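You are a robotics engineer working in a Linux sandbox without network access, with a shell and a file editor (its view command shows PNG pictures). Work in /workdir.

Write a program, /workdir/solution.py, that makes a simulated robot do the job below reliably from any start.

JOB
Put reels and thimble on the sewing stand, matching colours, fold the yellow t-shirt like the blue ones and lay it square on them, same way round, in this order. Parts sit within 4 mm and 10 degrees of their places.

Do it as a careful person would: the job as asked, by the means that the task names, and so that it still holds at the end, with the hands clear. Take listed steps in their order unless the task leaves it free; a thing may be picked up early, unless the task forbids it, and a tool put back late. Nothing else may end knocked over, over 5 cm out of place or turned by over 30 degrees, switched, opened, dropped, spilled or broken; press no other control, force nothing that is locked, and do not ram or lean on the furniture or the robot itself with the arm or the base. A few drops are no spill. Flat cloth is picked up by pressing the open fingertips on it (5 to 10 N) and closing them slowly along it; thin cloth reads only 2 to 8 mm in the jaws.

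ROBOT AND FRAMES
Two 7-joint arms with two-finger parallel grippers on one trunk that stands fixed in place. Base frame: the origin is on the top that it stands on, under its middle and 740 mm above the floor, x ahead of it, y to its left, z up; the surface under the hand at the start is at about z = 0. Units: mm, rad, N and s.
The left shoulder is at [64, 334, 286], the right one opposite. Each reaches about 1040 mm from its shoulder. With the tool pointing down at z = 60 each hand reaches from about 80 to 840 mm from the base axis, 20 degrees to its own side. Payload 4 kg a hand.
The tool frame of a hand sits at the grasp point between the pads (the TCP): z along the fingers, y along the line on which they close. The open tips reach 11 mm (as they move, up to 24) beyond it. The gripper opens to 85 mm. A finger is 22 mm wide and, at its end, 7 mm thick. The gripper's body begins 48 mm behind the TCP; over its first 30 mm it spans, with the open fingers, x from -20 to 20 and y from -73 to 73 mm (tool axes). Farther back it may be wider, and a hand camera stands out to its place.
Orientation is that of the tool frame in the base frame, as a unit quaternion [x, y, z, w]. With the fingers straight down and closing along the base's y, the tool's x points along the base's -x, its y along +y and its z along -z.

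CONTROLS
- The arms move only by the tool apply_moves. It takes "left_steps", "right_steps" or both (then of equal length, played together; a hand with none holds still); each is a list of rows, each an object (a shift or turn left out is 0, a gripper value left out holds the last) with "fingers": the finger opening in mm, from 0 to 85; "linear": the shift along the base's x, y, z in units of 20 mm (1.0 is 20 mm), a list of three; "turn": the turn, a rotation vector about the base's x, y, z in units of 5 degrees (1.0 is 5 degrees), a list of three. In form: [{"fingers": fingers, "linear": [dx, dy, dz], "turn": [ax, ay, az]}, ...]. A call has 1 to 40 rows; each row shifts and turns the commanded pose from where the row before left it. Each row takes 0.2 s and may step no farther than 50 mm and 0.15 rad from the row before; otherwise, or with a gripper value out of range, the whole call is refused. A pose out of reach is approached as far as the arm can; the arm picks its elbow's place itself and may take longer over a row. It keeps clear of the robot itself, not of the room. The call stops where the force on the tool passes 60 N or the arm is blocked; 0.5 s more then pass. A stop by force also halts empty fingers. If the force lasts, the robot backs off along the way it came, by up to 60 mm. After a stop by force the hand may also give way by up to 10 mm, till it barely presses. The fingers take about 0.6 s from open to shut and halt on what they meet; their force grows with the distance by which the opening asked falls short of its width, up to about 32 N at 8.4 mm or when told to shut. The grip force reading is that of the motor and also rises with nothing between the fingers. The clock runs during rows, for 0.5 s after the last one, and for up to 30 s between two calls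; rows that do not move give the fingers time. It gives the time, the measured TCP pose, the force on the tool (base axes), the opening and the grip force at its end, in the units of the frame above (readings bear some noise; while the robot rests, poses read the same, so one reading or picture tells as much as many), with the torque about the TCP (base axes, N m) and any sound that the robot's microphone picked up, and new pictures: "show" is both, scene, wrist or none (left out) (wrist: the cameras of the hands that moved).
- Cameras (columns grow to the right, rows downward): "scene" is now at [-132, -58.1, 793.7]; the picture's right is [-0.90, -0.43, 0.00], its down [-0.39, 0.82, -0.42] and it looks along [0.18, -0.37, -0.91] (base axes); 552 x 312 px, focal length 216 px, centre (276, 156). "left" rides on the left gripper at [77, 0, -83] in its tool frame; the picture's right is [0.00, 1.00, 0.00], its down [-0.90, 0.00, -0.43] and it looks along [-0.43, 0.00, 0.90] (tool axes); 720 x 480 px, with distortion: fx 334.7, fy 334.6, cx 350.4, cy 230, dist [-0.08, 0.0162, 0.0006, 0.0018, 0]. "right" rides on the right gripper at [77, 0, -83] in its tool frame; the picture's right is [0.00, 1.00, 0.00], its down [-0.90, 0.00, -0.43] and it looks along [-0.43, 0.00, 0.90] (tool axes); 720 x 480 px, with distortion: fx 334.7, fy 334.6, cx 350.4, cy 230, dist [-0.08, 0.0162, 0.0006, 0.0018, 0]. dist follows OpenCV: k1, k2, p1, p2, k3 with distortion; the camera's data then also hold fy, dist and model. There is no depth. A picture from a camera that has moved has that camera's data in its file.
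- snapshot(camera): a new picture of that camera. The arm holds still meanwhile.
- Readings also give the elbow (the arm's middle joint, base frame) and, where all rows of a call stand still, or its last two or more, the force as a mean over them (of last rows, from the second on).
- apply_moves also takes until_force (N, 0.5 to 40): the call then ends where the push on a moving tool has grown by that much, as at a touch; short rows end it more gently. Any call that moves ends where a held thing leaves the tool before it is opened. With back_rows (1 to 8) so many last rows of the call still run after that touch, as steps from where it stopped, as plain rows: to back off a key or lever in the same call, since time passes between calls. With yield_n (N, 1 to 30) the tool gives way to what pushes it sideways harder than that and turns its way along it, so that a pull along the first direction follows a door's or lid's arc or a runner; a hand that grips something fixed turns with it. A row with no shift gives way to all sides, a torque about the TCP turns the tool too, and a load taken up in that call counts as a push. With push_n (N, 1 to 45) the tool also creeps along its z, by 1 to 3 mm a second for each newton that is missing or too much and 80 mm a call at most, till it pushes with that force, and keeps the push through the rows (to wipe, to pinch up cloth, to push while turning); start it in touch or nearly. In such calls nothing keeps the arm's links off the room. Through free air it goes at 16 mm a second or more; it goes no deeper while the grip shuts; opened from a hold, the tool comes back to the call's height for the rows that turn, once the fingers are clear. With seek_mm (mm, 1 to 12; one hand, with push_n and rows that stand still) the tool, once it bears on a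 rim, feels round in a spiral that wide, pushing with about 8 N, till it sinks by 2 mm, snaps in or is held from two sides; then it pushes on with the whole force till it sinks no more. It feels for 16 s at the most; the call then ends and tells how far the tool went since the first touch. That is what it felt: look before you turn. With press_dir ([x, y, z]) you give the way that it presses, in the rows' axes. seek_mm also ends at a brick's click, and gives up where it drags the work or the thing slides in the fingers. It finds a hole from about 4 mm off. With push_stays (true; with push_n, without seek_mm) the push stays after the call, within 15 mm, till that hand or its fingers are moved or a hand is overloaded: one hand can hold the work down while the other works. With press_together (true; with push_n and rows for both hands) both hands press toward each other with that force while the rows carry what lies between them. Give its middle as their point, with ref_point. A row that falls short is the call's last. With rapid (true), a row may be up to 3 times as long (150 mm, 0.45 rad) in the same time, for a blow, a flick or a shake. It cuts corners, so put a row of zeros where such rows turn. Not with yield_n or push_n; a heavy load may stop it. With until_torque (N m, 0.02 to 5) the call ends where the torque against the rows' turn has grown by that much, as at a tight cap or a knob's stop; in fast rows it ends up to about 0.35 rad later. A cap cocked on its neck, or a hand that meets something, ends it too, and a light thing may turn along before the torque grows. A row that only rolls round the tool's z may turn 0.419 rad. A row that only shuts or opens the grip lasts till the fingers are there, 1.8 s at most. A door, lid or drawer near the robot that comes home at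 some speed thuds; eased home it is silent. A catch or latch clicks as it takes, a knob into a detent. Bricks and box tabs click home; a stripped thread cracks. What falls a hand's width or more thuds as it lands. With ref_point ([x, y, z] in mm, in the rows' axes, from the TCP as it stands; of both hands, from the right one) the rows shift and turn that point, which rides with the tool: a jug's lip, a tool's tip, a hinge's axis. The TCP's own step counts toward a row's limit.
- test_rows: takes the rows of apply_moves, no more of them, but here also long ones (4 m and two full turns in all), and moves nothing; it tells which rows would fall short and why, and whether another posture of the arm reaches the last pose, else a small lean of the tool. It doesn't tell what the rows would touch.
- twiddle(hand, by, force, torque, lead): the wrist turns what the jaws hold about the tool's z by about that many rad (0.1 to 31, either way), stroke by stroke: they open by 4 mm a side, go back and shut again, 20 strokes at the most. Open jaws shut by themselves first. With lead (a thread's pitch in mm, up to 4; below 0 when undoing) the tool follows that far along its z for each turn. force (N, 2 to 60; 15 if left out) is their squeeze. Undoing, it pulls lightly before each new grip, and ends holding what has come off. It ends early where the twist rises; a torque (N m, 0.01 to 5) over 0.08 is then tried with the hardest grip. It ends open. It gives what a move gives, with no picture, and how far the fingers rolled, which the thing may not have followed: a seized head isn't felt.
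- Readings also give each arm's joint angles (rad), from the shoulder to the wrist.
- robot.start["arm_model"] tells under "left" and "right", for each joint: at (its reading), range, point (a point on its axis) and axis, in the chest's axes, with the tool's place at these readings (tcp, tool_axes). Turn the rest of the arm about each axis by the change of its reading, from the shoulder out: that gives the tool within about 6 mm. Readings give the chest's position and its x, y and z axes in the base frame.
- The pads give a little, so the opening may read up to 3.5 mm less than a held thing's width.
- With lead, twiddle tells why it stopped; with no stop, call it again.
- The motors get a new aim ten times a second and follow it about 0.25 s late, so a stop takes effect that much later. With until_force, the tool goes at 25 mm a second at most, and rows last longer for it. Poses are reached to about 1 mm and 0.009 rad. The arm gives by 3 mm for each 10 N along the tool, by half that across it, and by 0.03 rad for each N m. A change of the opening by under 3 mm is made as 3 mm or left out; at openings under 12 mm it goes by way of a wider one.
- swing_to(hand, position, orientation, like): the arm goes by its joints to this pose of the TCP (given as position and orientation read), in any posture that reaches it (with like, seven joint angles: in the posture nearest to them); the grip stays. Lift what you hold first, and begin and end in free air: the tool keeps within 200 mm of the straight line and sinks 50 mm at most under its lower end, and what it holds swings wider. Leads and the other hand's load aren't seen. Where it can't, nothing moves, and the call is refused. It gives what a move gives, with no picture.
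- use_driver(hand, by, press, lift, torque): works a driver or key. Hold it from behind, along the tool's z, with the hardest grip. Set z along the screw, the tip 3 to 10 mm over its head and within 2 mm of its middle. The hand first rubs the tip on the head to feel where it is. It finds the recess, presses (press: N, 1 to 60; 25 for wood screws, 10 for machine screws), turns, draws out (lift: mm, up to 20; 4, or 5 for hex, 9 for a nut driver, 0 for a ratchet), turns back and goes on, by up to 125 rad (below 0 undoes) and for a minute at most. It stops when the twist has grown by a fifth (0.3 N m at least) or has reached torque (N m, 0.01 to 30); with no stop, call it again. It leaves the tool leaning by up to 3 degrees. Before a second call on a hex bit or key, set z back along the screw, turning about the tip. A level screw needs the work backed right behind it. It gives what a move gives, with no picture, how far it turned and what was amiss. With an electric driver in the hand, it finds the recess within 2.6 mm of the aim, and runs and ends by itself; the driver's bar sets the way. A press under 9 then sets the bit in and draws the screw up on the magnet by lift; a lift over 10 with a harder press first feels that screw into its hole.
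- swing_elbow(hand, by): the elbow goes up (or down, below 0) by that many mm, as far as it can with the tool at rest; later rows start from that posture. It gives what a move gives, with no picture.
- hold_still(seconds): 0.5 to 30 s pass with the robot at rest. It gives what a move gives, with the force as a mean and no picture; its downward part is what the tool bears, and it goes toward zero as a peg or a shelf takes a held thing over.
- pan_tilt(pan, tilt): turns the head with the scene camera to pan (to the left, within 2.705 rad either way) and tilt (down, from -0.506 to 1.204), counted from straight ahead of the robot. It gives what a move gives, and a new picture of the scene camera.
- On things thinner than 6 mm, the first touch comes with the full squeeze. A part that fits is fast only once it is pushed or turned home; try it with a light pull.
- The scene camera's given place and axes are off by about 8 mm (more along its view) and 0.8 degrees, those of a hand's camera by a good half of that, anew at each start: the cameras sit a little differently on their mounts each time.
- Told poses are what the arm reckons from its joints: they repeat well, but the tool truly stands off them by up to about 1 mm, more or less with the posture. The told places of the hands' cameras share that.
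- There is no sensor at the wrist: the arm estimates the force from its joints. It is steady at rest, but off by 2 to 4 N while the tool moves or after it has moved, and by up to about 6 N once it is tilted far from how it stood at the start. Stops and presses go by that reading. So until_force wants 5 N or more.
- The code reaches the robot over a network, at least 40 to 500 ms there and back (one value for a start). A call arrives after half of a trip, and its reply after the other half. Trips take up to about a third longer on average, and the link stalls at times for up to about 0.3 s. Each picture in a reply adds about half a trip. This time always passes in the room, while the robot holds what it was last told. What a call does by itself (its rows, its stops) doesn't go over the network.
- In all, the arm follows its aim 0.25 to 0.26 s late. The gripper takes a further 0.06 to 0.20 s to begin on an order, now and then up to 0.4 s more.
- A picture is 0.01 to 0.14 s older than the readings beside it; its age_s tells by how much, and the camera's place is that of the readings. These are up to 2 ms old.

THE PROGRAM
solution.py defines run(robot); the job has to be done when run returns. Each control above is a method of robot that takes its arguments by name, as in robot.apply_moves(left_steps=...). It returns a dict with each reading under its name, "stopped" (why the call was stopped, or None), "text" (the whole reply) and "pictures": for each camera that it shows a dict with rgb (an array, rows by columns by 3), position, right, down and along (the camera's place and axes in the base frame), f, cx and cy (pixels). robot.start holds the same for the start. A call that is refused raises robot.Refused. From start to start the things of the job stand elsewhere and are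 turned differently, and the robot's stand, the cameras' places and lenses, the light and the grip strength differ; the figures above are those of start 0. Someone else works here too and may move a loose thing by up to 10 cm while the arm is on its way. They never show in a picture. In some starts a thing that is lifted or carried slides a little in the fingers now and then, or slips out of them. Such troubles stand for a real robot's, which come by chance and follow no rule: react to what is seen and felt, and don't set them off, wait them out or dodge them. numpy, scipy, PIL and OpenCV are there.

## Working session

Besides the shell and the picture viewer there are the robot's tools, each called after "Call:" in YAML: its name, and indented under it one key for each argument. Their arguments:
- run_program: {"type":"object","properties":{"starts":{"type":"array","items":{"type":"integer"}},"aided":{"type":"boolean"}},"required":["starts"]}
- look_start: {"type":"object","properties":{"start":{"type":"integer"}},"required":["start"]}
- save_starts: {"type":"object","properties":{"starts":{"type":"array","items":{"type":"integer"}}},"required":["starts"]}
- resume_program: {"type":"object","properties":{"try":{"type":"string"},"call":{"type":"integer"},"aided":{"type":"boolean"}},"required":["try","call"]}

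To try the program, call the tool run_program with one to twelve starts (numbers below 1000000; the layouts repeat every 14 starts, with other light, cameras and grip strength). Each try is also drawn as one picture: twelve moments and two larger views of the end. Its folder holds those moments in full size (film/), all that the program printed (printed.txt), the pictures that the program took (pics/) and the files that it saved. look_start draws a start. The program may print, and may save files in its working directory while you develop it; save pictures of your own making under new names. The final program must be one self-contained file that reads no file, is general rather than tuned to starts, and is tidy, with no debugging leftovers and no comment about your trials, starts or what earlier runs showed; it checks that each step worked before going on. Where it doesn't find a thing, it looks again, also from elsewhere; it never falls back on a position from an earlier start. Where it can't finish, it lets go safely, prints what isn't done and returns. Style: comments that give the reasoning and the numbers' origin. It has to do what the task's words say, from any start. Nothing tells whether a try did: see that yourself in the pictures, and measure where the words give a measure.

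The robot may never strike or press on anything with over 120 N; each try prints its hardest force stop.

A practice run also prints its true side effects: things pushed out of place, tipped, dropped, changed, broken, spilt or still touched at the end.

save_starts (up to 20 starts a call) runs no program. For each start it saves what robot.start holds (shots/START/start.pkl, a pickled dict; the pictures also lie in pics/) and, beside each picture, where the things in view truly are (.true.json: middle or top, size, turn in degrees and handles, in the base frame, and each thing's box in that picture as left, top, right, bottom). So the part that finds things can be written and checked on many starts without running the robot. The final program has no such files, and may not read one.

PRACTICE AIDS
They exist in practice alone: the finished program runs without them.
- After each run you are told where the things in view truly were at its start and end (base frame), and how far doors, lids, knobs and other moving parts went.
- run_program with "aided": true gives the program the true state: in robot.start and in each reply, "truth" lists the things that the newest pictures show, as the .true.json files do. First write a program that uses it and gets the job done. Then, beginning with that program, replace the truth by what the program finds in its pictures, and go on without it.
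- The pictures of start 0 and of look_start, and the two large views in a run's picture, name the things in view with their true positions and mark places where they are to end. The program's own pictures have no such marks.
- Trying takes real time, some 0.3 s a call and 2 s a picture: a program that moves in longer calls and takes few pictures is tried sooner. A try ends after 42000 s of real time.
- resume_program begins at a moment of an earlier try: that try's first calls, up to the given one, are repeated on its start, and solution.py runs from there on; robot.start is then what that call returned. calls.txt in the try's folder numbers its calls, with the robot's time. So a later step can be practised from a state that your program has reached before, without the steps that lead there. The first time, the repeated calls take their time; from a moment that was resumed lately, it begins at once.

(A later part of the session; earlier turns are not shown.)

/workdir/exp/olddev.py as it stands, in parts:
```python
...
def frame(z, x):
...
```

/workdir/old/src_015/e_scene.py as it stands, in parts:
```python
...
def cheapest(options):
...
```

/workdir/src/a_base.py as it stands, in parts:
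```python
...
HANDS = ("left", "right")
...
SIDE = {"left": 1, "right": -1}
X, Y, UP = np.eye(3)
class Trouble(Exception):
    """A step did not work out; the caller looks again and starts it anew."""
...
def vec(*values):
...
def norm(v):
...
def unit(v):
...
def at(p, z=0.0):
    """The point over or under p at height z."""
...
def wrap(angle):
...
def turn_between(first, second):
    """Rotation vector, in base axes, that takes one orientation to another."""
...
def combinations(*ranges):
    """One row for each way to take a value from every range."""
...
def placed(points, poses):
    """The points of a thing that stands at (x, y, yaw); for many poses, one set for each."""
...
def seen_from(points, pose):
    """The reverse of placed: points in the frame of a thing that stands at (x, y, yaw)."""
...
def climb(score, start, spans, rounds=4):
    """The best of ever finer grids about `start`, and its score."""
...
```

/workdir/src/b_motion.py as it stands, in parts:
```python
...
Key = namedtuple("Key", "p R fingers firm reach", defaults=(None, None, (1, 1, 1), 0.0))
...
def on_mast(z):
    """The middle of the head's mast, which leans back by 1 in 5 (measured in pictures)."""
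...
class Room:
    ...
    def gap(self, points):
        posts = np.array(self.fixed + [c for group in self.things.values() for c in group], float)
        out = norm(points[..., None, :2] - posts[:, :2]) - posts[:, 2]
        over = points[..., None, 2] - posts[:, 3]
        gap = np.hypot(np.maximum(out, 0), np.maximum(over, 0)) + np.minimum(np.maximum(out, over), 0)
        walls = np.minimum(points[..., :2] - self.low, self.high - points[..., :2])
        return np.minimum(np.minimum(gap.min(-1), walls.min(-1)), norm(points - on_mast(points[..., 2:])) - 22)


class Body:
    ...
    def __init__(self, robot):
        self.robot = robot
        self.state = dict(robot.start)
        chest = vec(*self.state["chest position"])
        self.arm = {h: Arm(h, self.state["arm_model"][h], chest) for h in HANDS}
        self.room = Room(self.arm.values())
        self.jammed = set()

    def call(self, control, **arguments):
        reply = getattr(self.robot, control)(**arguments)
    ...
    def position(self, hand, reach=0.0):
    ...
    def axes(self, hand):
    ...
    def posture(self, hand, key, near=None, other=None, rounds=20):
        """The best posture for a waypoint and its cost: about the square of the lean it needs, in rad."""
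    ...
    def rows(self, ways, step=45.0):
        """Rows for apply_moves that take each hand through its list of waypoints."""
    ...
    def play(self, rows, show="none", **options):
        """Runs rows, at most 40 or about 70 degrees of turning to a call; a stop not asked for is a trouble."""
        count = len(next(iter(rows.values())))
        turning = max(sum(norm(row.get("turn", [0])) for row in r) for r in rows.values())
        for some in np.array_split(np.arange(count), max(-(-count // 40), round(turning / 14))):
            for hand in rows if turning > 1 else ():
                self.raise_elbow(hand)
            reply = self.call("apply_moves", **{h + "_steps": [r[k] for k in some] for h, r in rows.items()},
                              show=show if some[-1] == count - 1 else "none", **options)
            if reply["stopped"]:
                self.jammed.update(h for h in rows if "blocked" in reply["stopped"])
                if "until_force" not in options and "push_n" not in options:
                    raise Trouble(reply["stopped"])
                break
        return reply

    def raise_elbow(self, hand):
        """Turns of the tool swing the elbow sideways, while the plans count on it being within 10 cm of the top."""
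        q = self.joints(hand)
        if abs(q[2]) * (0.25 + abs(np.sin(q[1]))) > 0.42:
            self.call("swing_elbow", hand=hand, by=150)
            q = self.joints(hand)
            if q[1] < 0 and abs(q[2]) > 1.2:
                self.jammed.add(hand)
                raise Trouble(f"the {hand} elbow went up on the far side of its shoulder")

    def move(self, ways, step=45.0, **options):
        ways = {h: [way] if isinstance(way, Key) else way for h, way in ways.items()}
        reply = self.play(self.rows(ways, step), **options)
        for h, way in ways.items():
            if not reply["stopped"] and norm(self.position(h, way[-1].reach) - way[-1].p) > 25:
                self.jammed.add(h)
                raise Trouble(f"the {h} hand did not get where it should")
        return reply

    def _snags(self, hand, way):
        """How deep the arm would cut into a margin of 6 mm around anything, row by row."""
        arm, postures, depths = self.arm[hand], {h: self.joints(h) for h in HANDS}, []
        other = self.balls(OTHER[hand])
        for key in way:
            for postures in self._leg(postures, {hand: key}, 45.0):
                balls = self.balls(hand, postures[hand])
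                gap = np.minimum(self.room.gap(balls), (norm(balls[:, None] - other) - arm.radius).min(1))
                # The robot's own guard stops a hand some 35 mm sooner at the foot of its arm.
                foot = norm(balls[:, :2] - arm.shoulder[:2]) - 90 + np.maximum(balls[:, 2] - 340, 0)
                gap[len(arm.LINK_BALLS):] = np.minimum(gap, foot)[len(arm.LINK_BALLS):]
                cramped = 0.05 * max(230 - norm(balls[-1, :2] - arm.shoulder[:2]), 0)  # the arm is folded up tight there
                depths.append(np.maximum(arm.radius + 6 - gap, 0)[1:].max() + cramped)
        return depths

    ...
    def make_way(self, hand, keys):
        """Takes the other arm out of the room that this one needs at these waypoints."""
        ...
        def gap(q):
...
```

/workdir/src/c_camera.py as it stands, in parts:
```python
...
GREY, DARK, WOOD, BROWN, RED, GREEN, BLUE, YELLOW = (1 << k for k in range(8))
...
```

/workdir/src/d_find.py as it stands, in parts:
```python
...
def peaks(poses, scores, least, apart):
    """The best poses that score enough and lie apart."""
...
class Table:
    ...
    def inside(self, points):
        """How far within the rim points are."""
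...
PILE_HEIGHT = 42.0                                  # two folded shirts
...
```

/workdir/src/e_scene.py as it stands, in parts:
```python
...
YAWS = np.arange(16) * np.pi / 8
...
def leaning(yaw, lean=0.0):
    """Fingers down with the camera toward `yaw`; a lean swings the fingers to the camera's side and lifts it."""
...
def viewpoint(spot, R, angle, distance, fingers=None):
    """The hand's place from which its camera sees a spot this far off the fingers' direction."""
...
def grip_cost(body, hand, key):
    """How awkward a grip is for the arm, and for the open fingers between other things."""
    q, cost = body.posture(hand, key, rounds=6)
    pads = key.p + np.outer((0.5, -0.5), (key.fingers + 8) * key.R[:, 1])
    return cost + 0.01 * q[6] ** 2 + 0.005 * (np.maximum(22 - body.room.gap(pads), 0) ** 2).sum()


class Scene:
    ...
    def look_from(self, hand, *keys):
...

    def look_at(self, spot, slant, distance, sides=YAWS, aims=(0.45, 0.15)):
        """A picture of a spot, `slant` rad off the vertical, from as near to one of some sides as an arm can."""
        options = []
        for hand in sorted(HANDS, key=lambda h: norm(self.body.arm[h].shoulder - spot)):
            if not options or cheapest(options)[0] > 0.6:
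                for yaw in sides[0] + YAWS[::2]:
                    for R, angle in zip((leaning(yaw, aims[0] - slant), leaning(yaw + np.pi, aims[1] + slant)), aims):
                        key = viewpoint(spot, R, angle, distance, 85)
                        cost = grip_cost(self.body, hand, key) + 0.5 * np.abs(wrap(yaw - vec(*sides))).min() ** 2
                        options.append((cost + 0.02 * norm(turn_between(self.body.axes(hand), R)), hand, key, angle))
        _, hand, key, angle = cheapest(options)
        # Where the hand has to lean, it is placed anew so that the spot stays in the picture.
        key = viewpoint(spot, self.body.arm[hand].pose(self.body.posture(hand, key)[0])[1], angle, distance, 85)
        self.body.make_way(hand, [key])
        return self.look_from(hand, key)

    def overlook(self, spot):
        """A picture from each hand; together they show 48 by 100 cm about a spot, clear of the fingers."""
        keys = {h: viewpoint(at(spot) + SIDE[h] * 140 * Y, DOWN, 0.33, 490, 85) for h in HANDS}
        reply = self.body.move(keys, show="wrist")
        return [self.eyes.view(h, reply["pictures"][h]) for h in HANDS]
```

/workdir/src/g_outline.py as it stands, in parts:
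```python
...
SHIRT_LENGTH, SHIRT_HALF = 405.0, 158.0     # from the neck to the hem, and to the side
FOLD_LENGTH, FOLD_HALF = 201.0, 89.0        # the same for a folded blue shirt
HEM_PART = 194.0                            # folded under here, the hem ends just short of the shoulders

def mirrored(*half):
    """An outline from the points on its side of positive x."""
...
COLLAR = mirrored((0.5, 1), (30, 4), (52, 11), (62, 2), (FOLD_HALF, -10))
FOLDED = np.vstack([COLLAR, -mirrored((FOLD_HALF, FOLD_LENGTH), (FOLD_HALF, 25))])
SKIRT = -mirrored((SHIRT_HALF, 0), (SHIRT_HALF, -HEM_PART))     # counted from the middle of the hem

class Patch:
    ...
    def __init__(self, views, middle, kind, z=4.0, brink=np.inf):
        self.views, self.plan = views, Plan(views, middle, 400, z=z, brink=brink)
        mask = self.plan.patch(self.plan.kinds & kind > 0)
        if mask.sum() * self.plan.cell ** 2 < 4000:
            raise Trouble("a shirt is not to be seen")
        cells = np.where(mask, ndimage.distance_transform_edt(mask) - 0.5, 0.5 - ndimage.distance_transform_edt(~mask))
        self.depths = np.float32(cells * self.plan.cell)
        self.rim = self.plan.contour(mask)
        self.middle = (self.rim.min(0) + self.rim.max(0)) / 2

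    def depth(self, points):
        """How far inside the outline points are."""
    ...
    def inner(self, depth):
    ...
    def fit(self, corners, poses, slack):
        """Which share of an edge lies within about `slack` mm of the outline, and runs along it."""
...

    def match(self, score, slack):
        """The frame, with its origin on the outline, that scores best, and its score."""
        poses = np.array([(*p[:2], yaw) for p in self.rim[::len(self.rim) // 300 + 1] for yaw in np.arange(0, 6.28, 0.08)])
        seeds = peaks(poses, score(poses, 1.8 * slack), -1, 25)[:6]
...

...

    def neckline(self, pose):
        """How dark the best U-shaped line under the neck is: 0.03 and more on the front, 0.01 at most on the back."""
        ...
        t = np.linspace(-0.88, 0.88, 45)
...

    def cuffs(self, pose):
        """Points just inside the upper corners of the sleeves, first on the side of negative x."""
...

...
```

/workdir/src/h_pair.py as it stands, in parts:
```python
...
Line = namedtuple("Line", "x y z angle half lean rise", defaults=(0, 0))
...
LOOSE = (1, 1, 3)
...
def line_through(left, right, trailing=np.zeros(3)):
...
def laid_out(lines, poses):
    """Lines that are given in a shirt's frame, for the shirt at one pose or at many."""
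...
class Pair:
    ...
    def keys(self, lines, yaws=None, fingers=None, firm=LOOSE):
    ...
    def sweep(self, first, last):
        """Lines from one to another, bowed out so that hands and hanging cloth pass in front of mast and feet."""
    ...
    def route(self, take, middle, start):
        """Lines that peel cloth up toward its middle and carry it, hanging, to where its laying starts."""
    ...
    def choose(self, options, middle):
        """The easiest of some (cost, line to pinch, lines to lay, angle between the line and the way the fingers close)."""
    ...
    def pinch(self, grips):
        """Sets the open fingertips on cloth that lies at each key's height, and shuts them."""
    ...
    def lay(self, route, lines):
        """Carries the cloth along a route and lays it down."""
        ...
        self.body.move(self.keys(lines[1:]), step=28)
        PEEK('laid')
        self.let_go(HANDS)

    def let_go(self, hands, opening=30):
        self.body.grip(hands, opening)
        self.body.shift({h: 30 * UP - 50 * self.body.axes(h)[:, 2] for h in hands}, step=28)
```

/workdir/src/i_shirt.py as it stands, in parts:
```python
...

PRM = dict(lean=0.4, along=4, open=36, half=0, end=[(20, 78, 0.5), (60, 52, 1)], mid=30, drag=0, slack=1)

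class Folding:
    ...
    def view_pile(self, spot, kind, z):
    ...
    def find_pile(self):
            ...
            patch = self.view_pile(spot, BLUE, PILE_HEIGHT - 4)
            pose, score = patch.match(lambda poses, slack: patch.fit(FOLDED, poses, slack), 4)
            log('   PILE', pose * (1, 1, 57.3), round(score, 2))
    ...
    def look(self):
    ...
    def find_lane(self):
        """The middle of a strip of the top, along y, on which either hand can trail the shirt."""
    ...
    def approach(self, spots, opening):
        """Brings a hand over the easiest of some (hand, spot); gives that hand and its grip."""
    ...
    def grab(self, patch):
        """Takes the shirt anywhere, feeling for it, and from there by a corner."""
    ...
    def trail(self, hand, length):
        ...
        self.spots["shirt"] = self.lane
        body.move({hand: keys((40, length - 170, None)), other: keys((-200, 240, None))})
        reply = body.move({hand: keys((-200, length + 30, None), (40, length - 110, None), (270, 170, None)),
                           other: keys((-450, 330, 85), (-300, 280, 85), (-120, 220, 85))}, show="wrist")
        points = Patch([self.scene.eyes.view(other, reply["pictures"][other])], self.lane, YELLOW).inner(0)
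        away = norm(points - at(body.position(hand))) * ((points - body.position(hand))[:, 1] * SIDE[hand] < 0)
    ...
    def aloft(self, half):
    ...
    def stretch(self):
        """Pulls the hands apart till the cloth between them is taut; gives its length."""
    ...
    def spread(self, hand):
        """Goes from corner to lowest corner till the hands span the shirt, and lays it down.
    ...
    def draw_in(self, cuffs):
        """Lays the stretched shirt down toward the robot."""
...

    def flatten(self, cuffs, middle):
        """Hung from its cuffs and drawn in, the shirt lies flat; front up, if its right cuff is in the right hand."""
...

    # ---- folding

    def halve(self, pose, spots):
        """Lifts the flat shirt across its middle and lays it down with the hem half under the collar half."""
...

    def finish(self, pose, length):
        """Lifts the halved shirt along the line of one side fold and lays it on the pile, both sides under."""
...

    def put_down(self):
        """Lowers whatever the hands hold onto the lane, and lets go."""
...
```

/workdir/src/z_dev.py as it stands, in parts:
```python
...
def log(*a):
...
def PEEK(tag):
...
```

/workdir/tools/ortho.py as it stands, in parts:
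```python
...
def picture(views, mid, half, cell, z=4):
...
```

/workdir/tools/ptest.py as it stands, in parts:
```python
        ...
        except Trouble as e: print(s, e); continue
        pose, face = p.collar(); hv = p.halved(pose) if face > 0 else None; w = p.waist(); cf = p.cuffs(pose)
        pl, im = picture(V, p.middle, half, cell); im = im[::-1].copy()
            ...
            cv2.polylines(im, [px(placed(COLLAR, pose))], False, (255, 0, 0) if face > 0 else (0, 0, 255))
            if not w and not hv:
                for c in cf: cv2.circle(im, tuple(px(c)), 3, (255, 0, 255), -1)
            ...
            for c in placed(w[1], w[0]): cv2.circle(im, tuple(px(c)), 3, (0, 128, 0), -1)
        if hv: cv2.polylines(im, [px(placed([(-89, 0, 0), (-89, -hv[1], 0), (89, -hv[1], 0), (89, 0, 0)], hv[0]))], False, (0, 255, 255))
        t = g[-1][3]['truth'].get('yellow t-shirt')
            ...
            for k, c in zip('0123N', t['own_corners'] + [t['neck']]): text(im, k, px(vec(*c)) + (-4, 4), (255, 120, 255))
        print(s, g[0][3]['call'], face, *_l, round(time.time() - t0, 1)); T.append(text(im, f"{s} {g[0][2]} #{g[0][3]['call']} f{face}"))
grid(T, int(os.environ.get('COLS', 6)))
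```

View /workdir/pics/m.png

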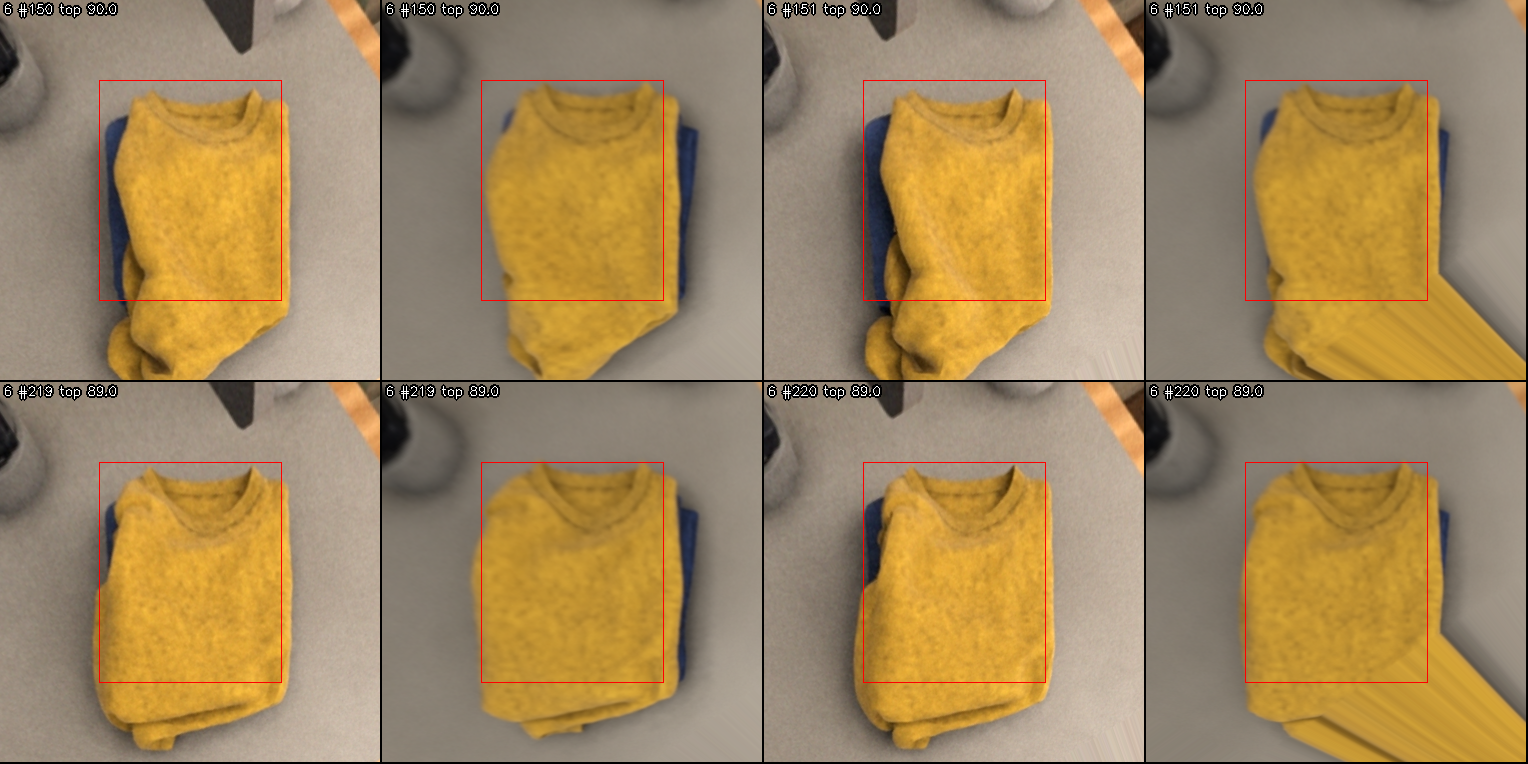

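```bash
cd /workdir && cp -r src old/src_019 && python3 - <<'E'
def sub(p, *pairs):
    s = open(p).read()
    for a, b in zip(pairs[::2], pairs[1::2]):
        assert s.count(a) == 1, (p, s.count(a), a)
        s = s.replace(a, b)
    open(p, 'w').write(s)
open('/workdir/tools/sub.py', 'w').write('''def sub(p, *pairs):
    p = '/workdir/' + p; s = open(p).read()
    for a, b in zip(pairs[::2], pairs[1::2]):
        assert s.count(a) == 1, (p, s.count(a), a)
        s = s.replace(a, b)
    open(p, 'w').write(s)
def between(p, a, b, new):
    p = '/workdir/' + p; s = open(p).read(); i = s.index(a); j = s.index(b, i + 1) if b else len(s)
    open(p, 'w').write(s[:i] + new + s[j:])
''')
exec(open('/workdir/tools/sub.py').read())
sub('src/b_motion.py', "on_mast(points[..., 2:])) - 22)", "on_mast(points[..., 2:])) - 28)",
"        self.jammed = set()\n", "        self.jammed = set()\n        self.missed = {h: [] for h in HANDS}    # places that a hand did not get to\n",
"""                self.raise_elbow(hand)
            reply = self.call("apply_moves",""", """                self.raise_elbow(hand)
            aims = {h: self.position(h) + 20 * sum(vec(*r[k].get("linear", 0 * UP)) for k in some) for h, r in rows.items()}
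            reply = self.call("apply_moves",""",
"""                    raise Trouble(reply["stopped"])
                break
        return reply

    def raise_elbow(self, hand):""", """                    raise Trouble(reply["stopped"])
            if reply["stopped"] or any(norm(self.position(h) - aims[h]) > 25 for h in rows):
                break
        return reply

    def raise_elbow(self, hand, limit=0.42):""",
"abs(np.sin(q[1]))) > 0.42:", "abs(np.sin(q[1]))) > limit:")
between('src/b_motion.py', "    def move(self", "    def _snags", '''    def move(self, ways, step=45.0, **options):
        """Takes each hand through its waypoints.  A hand that falls short has mostly met a low elbow."""
        ways = {h: [way] if isinstance(way, Key) else way for h, way in ways.items()}
        for _ in range(2):
            reply = self.play(self.rows(ways, step), **options)
            short = [h for h, way in ways.items() if norm(self.position(h, way[-1].reach) - way[-1].p) > 25]
            if reply["stopped"] or not short and (reply["pictures"] or "show" not in options):
                return reply
            for hand in HANDS:
                self.raise_elbow(hand, 0.12)
        for hand in short:
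            self.jammed.add(hand)
            self.missed[hand].append(ways[hand][-1].p)
        raise Trouble("a hand did not get where it should")

''')
sub('src/e_scene.py', """    return cost + 0.01 * q[6] ** 2 + 0.005""", """    cost += 2 * sum(norm(key.p[:2] - p[:2]) < 60 for p in body.missed[hand])
    return cost + 0.01 * q[6] ** 2 + 0.005""")
between('src/e_scene.py', "    def look_at(self", "    def overlook", '''    def look_at(self, spot, slant, distance, sides=YAWS, aims=(0.45, 0.15)):
        """A picture of a spot, `slant` rad off the vertical, from as near to one of some sides as an arm can."""
        body, options = self.body, []
        for hand in sorted(HANDS, key=lambda h: norm(body.arm[h].shoulder - spot)):
            if not options or cheapest(options)[0] > 0.6:
                for yaw in sides[0] + YAWS[::2]:
                    for R, angle in zip((leaning(yaw, aims[0] - slant), leaning(yaw + np.pi, aims[1] + slant)), aims):
                        # Where the hand has to lean, it is placed anew so that the spot stays in the picture.
                        q, cost = body.posture(hand, viewpoint(spot, R, angle, distance), rounds=6)
                        key = viewpoint(spot, body.arm[hand].pose(q)[1], angle, distance, 85)
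                        cost += grip_cost(body, hand, key) + 0.5 * np.abs(wrap(yaw - vec(*sides))).min() ** 2
                        options.append((cost + 0.02 * norm(turn_between(body.axes(hand), R)), hand, key))
        _, hand, key = cheapest(options)
        body.make_way(hand, [key])
        return self.look_from(hand, key)

''')
# ---- vision
sub('src/g_outline.py', "HEM_PART = 194.0                            # folded under here, the hem ends just short of the shoulders",
"HEM_PART = 210.0                            # pinched here and folded under, the hem ends just short of the shoulders",
"        self.middle = (self.rim.min(0) + self.rim.max(0)) / 2\n", "        self.middle, self.area = (self.rim.min(0) + self.rim.max(0)) / 2, mask.sum() * self.plan.cell ** 2\n",
"(SHIRT_HALF, -HEM_PART))  ", "(SHIRT_HALF, -180))       ")
between('src/g_outline.py', "    def match(self", "    def neckline", '''    def matches(self, score, slack, yaws=(0, 6.28)):
        """The frames, with their origins on the outline, that score best, each with its score."""
        poses = np.array([(*p[:2], yaw) for p in self.rim[::len(self.rim) // 300 + 1] for yaw in np.arange(*yaws, 0.08)])
        seeds = peaks(poses, score(poses, 1.8 * slack), -1, 25)[:6]
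        return sorted((climb(lambda trials: score(trials, slack), seed, (7, 7, 0.08)) for seed in seeds), key=lambda fit: -fit[1])

    def collar(self):
        """The shirt's frame, and the face that shows there: 1 is the front, -1 the back, 0 no collar."""
        def score(poses, slack):
            # The collar's ends stand out like two horns, which chance edges lack.
            horns = (self.depth(placed(mirrored((51, 5)), poses)).min(-1)
                     - self.depth(placed(mirrored((15, 5), (69, 5)), poses)).max(-1))
            return self.fit(COLLAR, poses, slack) + 0.05 * np.clip(horns, -2, 6)

        found = self.matches(score, 4)
        for pose, value in found:
            if value > 0.55 and self.neckline(pose) > 0.025:
                log('   COLLAR front', pose * (1, 1, 57.3), round(value, 2), round(self.neckline(pose), 3))
                return pose, 1
        log('   COLLAR', found[0][0] * (1, 1, 57.3), round(found[0][1], 2))
        return found[0][0], -int(found[0][1] > 0.8)  # without the neckline to bear it out, the outline has to fit closely

''')
between('src/g_outline.py', "    def cuffs(self", None, '''    def cuff(self, pose, side, free):
        """The point nearest to a sleeve's upper corner among those that are `free`; None if that is on the body."""
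        points = self.inner(8)
        x, y, _ = seen_from(points, pose).T
        outward = side * x + 0.35 * y - 1000 * ((y < -190) | ~free(points))
        return at(points[outward.argmax()]) if outward.max() > 135 else None

    def sleeve(self, free):
        """Hung from a shoulder and a hem corner, the shirt lies as a triangle with a sleeve beside its blunt end."""
        points = self.inner(8)
        first = points[norm(points - self.middle).argmax()]
        sharp, blunt = sorted((first, points[norm(points - first).argmax()]), key=lambda end: (norm(points - end) < 110).sum())
        along, aside = (points - blunt) @ unit(blunt - sharp), (points - blunt) @ unit(np.cross(UP, blunt - sharp))
        return at(points[np.argmax(along + 0.8 * aside * np.sign(aside.mean()) - 1000 * ((along < -130) | ~free(points)))])

    def waist(self):
        """If the shirt's body lies flat, hem outward: the hem's frame, and points to pinch at both ends of the cross fold."""
        def score(poses, slack):
            return np.prod([self.fit(SKIRT[k:k + 2], poses, slack) for k in range(3)], 0) ** (1 / 3)

        pose, value = self.matches(score, 9, (0.7, 2.5))[0]
        log('   HEM', pose * (1, 1, 57.3), round(value, 2), self.area)
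        if value < 0.55 or self.depth(placed(combinations((-125, 0, 125), (25, 120, 250), [0]), pose)).min() < 0:
            return None
        spots = []
        for side in (-1, 1):
            hem, edge = self.depth(placed([[(side * 130, 12, 0)] * 5, [(side * 140, y, 0) for y in range(140, 190, 10)]], pose))
            spots.append((side * (140 + np.median(edge) - 13), 12 - hem[0] + HEM_PART + PRM['hem'], 0))
        return pose, np.array(spots)

    def halved(self, pose):
        """If the hem lies folded under, with a straight fold at the right length: the frame set square to that fold."""
        x, y, _ = seen_from(self.rim, pose).T
        fold = (np.abs(x) < 125) & (y < -130)
        if fold.sum() < 100:
            return None
        slope, offset = np.polyfit(x[fold], y[fold], 1)
        log('   HALVED', round(-offset), round(slope, 3), round(np.abs(y - slope * x - offset)[fold].max(), 1))
        if np.abs(y - slope * x - offset)[fold].max() > 10 or abs(slope) > 0.12 or not 192 < -offset < 224:
            return None
        return pose + (0, 0, slope)

    def span(self, pose, x):
        """The upper and the lower end of the shirt along a line of its frame."""
        rim = seen_from(self.rim, pose)
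        ys = rim[np.abs(rim[:, 0] - x) < 4, 1]
        if not len(ys) or abs(np.ptp(ys) - FOLD_LENGTH) > 30:
            raise Trouble("the shirt has lost its length")
        return vec(ys.max(), ys.min())
''')
sub('src/h_pair.py', """        PEEK('laid')
        self.let_go(HANDS)
""", """        PEEK('laid')
        self.let_go(HANDS)
        self.withdraw()

    def withdraw(self):
        """Brings hands that stand one behind the other side by side again."""
        here = self.line()
        if abs(here.angle) > 0.8:
            self.body.move(self.keys(self.sweep(here, Line(max(here.x, 330), here.y, 280, 0, 200))))
""")
sub('src/i_shirt.py', "patch.match(lambda poses, slack: patch.fit(FOLDED, poses, slack), 4)", "patch.matches(lambda poses, slack: patch.fit(FOLDED, poses, slack), 4)[0]",
"PRM = dict(lean=0.4, along=4, open=36, half=0, end=[(20, 78, 0.5), (60, 52, 1)], mid=30, drag=0, slack=1)",
"PRM = dict(lean=0.4, along=4, open=36, half=82, end=[(20, 78, 0.5), (56, 52, 1)], mid=33, drag=40, slack=2, hem=0, mode='G', top=30, peak=(-100, 195, 0))",
"""        body.move({hand: keys((40, length - 170, None)), other: keys((-200, 240, None))})
        reply = body.move({hand: keys((-200, length + 30, None), (40, length - 110, None), (270, 170, None)),
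                           other: keys((-450, 330, 85), (-300, 280, 85), (-120, 220, 85))}, show="wrist")
""", """        # Straight up first, so that the shirt sweeps nothing along.
        rise = {h: [Key(at(body.position(h), max(body.position(h)[2], 240)), firm=LOOSE)] for h in HANDS}
        body.move({hand: rise[hand] + keys((40, 330, None)), other: rise[other] + keys((-200, 240, None))})
        watching = [key._replace(p=key.p + 50 * X) for key in keys((-450, 330, 85), (-300, 280, 85), (-120, 240, 85))]
        reply = body.move({hand: keys((-200, length + 30, None), (40, length - 110, None), (270, 170, None)),
                           other: watching}, show="wrist")
""")
between('src/i_shirt.py', "    def flatten(self", "    # ---- folding", '''    def free(self, points):
        """Which points the fingers can be set down on."""
        return (self.scene.table.inside(points) > -10) & (self.body.room.gap(points) > 22)

    def spread_from(self, spots):
        """Spreads the shirt from the easiest of some (hand, spot)."""
        hand, key = self.approach(spots, 30)
        self.pair.pinch({hand: key})
        self.spread(hand)

    def flatten(self, cuffs, middle):
        """Hung from its cuffs and drawn in, the shirt lies flat; front up, if its right cuff is in the right hand."""
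        pair, found = self.pair, [(h, cuff) for h, cuff in zip(HANDS, cuffs) if cuff is not None]
        log('   CUFFS', found)
        if not found:
            raise Trouble("neither cuff lies free")
        if len(found) < 2 or abs((take := line_through(*cuffs)).angle) > 1.7 or take.half < 170:
            # The arms would have to cross.  Hung from one cuff, though, the shirt offers the other hand its other side.
            return self.spread_from(found)
        take, lines = pair.choose([(0, vec(*take), np.array([self.aloft(take.half - 5)]), 0)], middle)
        pair.take(take, 30)
        self.body.move(pair.keys(pair.route(take, middle, lines[0])))
        return self.draw_in(cuffs=True) if self.stretch() > 370 else self.spread("left")

''')
between('src/i_shirt.py', "    def finish(self", "    def put_down", '''    def tuck(self, patch, pose, z, sides, start):
        """Lifts the halved shirt, which lies at height z, along one side fold and lays that fold on the pile's edge."""
        half, options = PRM['half'], []
        way = [*start, (-42, 135, 0), *PRM['end'], (half, 22, 1)]
        for side, order in combinations(sides, (1, -1)):
            span = patch.span(pose, side * half)

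            def line(x, z, lean=0, shift=0):
                ends = [vec(side * x, y + shift, z) for y in span + (-PRM['top'], 14)]
                return line_through(*ends[::int(order)], -side * lean * PRM['lean'] * X)

            lines = laid_out([line(x, PILE_HEIGHT + h, lean, -4 - FOLD_LENGTH / 2 - span.mean()) for x, h, lean in way], self.pile)
            lines[:-1, 4] -= 2
            options += [(cost, laid_out([line(half, z)], pose)[0], lines, twist) for cost, twist in ((0, np.pi / 2), (PRM['along'], 0))]
        lines = self.fold(placed((0, -110, 0), pose), options, PRM['open'])
        return np.sign(seen_from(lines[-1, :3], self.pile)[0])

    def view_top(self):
        return self.view_pile(placed((0, -FOLD_LENGTH / 2, 0), self.pile), YELLOW, PILE_HEIGHT + 10)

    def finish(self, patch, pose):
        if PRM['mode'] == 'D':
            return self.tuck(patch, pose, 0, (1, -1), [(150, 360, 0), (90, 272, 0), (-28, 258, 0), (-97, 187, 0)])
        side = self.tuck(patch, pose, 0, (1, -1), [(-320, 330, 0), (-110, 190, 0)])
        patch = self.view_top()
        pose, face = patch.collar()
        if face < 1 or norm(pose[:2] - self.pile[:2]) > 35:
            raise Trouble("the collar is not where it was laid")
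        self.tuck(patch, vec(*pose[:2], self.pile[2]), PILE_HEIGHT, [-side], [PRM['peak']])

    def fold(self, middle, options, opening):
        take, lines = self.pair.choose(options, middle)
        self.pair.take(take, opening)
        self.spots["shirt"] = at(0.4 * lines[0] + 0.6 * lines[-1])
        self.pair.lay(self.pair.route(take, middle, lines[0]), lines)
        return lines

    # ---- the whole

    def neat(self):
        """Whether the shirt lies on the pile as asked."""
        patch = self.view_top()
        self.spots["shirt"], (pose, face) = patch.middle, patch.collar()
        rim = seen_from(patch.rim, self.pile)
        log('   NEAT', seen_from(at(pose), self.pile), round(wrap(pose[2] - self.pile[2]), 2), face, rim.min(0), rim.max(0))
        return True

    def advance(self, afresh):
        """Takes the shirt one stage on from how it lies; tells whether it is done."""
        if self.pile is None:
            self.find_pile()
            self.find_lane()
        patch = self.look()
        if afresh or patch.area < 55000:
            self.spread(self.grab(patch))
            return False
        pose, face = patch.collar()
        if face > 0 and (square := patch.halved(pose)) is not None:
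            self.find_pile()
            self.finish(patch, square)
            return self.neat()
        if face >= 0 and (waist := patch.waist()):
            self.halve(*waist)
        elif face:
            self.flatten([patch.cuff(pose, face * SIDE[h], self.free) for h in HANDS], patch.middle)
        else:
            self.spread_from([(h, patch.sleeve(self.free)) for h in HANDS])
        return False

''')
sub('tools/ptest.py', "cf = p.cuffs(pose)", "fr = lambda P: P[:, 0] < 1e9; cf = [c for c in (p.cuff(pose, sd, fr) for sd in (1, -1)) if c is not None]",
"if not w and not hv:", "if not w and hv is None:",
"        if hv: cv2.polylines(im, [px(placed([(-89, 0, 0), (-89, -hv[1], 0), (89, -hv[1], 0), (89, 0, 0)], hv[0]))], False, (0, 255, 255))",
"        if hv is not None: cv2.polylines(im, [px(placed(FOLDED, hv))], False, (0, 255, 255))\n        if not face and not w: cv2.circle(im, tuple(px(p.sleeve(fr))), 4, (255, 0, 0), -1)",
"f{face}\"", "f{face} a{p.area / 1000:.0f}\"")
E
grep -n "PILE_HEIGHT" src/d_find.py; cat src/d_find.py | sed -n 1,80p; COLS=8 CELL=2.6 python3 tools/ptest.py 019 spread,flatten,halve,after 7 9 11 1 5 | cut -c1-120 | sed 's/\[[^]]*\]//g' | paste - -
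```

```text
101:PILE_HEIGHT = 42.0                                  # two folded shirts
251:    for floor in (0, DECK, 25, PILE_HEIGHT):


# ---------------------------------------------------------------- finding things

def share(views, points, allowed):
    """Which share of each set of points has an allowed kind, over the pictures that show them."""
    hits = seen = 0
    for view in views:
        kind = view.shows(view.project(points))
        hits, seen = hits + (kind & allowed > 0), seen + (kind > 0)
    return ((hits + 0.004) / (seen + 0.01)).mean(-1)  # a hidden point counts 0.4


def edge_strength(view, curves, in_hand=False):
    """Mean contrast across the edges of each trial; `curves` is trials by edges by points by 3."""
    uv = view.project(curves)
    across = unit(np.gradient(uv, axis=-2))[..., ::-1] * (-1.2, 1.2)
    step = norm(sample(view.colour, uv + across) - sample(view.colour, uv - across))
    return np.where(view.shows(uv) | in_hand, step / (step + 0.4), 0.15).mean((-1, -2))


CLEAR_EDGES = 0.34  # between a part that is there (0.38 and more) and chance edges (0.3 at most)


def peaks(poses, scores, least, apart):
    """The best poses that score enough and lie apart."""
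    found = []
    for k in np.argsort(-scores)[:np.count_nonzero(scores > least)]:
        if all(norm(poses[k, :2] - pose[:2]) > apart for pose in found):
            found.append(poses[k])
    return found


def nearest_views(views, point, count=1):
    """The pictures that show most of a spot's surroundings, from nearest."""
    return sorted(views, key=lambda v: norm(v.eye - point) / v.focal[0] / share([v], point + ring(20), ANY) ** 3)[:count]


class Table:
    """The grey top inside its wooden rim, and how far the room is open beyond it."""

    RIM = 25.0

    def __init__(self, views):
        plan = Plan(views, vec(60, 0), 1400, cell=7.0, z=0.0)
        middle = len(plan.kinds) // 2
        woody = ndimage.binary_dilation(plan.kinds & (WOOD | BROWN))
        self.edges, self.walls = np.zeros((2, 2)), np.zeros((2, 2))
        band = slice(middle - 50, middle + 50)  # the robot's own width is sure to be on the top
        for axis, (wood, seen) in enumerate(((woody, plan.kinds > 0), (woody.T, plan.kinds.T > 0))):
            lines, ends = (wood & seen)[band].sum(0) / (seen[band].sum(0) + 1), []
            for end, way in enumerate((-1, 1)):
                outward = lines[middle::way]
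                edge = np.argmax(outward >= min(0.65, outward.max()))
                # Where the floorboards show well beyond the rim, no wall can be nearer.
                floor = plan.cell * np.argmin(np.append(ndimage.maximum_filter1d(outward[edge:], 3) > 0.35, False))
                self.edges[end, axis] = plan.points[middle, middle, axis] + way * (edge + 0.5) * plan.cell
                self.walls[end, axis] = self.edges[end, axis] + way * (floor if floor > 130 else 2 * self.RIM)
                ends.append(middle + way * edge)
            band = slice(*ends)
        self.middle = at(self.edges.mean(0))

    def inside(self, points):
        """How far within the rim points are."""
        return np.minimum(points[..., :2] - self.edges[0], self.edges[1] - points[..., :2]).min(-1)

    def spots(self, spacing, yaws=(0,), near=None, radius=160, margin=RIM):
        """Poses to try: all over the top, or about a point."""
        low, high = self.edges + vec(-margin, margin)[:, None]
        if near is not None:
            low, high = np.maximum(low, near[:2] - radius), np.minimum(high, near[:2] + radius)
        return combinations(*(np.arange(a, b, spacing) for a, b in zip(low, high)), yaws)


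def on_leaflet(*spots):
    """The leaflet is an A3 sheet that leans back by 27 degrees; spots count from the middle of its foot."""
    return np.array([(along, 0.45 * up, 0.89 * up) for along, up in spots])


LEAFLET_PICTURES = on_leaflet((-135, 50), (-98, 30), (-60, 50), (65, 68), (100, 35), (135, 68), (-160, 172), (-110, 172))
7 115 0 COLLAR  0.67 -0.011 HEM  0.06 42216 2.0	7 149 0 COLLAR  0.52 -0.002 HEM  0.11 70828 3.3
7 171 0 COLLAR  0.56 -0.014 HEM  0.25 71580 3.8	7 200 0 COLLAR  0.52 -0.007 HEM  0.12 75228 3.7
9 112 0 COLLAR  0.66 0.005 HEM  0.09 77044 3.9	9 142 0 COLLAR  0.49 -0.002 HEM  0.2 77192 2.9
9 159 0 COLLAR  0.77 -0.006 HEM  0.0 22932 2.2	9 190 0 COLLAR  0.52 0.005 HEM  0.13 67976 4.4
11 99 0 COLLAR  0.58 -0.002 HEM  0.13 84116 2.9	11 136 0 COLLAR  0.56 0.0 HEM  0.11 72172 4.1
11 173 -1 COLLAR  0.91 0.012 HEM  0.13 78668 3.9	11 196 -1 COLLAR  1.07 0.004 HEM  0.31 111076 3.7
11 202 -1 COLLAR  1.1 0.003 HEM  0.31 111136 4.3	1 98 0 COLLAR  0.82 0.002 HEM  0.16 89000 3.2
1 122 0 COLLAR  0.66 0.002 HEM  0.8 106320 3.6	1 134 1 COLLAR  1.02 0.038 HALVED 235 0.023 5.0 HEM  0.3 78016 3.0
1 153 -1 COLLAR  1.07 -0.01 HEM  0.21 80184 2.6	1 168 0 COLLAR  0.59 0.008 HEM  0.6 97672 3.5
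1 177 0 COLLAR  0.54 -0.005 HEM  0.57 98068 3.5	1 187 0 COLLAR  0.58 0.001 HEM  0.58 98460 3.6
1 211 -1 COLLAR  1.11 0.002 HEM  0.15 83396 3.1	1 223 0 COLLAR  0.62 0.0 HEM  0.5 98400 3.4
1 246 -1 COLLAR  1.11 -0.002 HEM  0.16 86712 3.2	5 111 -1 COLLAR  1.11 0.0 HEM  0.18 83196 3.3
5 124 0 COLLAR  0.7 -0.007 HEM  0.78 106040 3.7	5 138 0 COLLAR  0.66 -0.007 HEM  0.14 37500 2.1
5 161 -1 COLLAR  0.95 0.003 HEM  0.18 86764 3.0	5 173 0 COLLAR  0.6 -0.005 HEM  0.61 111836 3.9
5 186 1 COLLAR  0.97 0.045 HALVED 216 -0.091 29.5 HEM  0.29 72792 3.1	5 198 0 COLLAR  0.62 -0.001 HEM  0.6 129276 3.9
5 209 0 COLLAR  0.41 -0.007 HEM  0.0 26996 2.4	5 232 -1 COLLAR  1.14 0.003 HEM  0.23 89972 3.2  File "<stdin>", line 150
    """, """        PEEK('laid')
         ^^^^^^^^^^^^^^^^^^^^^^^
SyntaxError: invalid syntax. Perhaps you forgot a comma?
```

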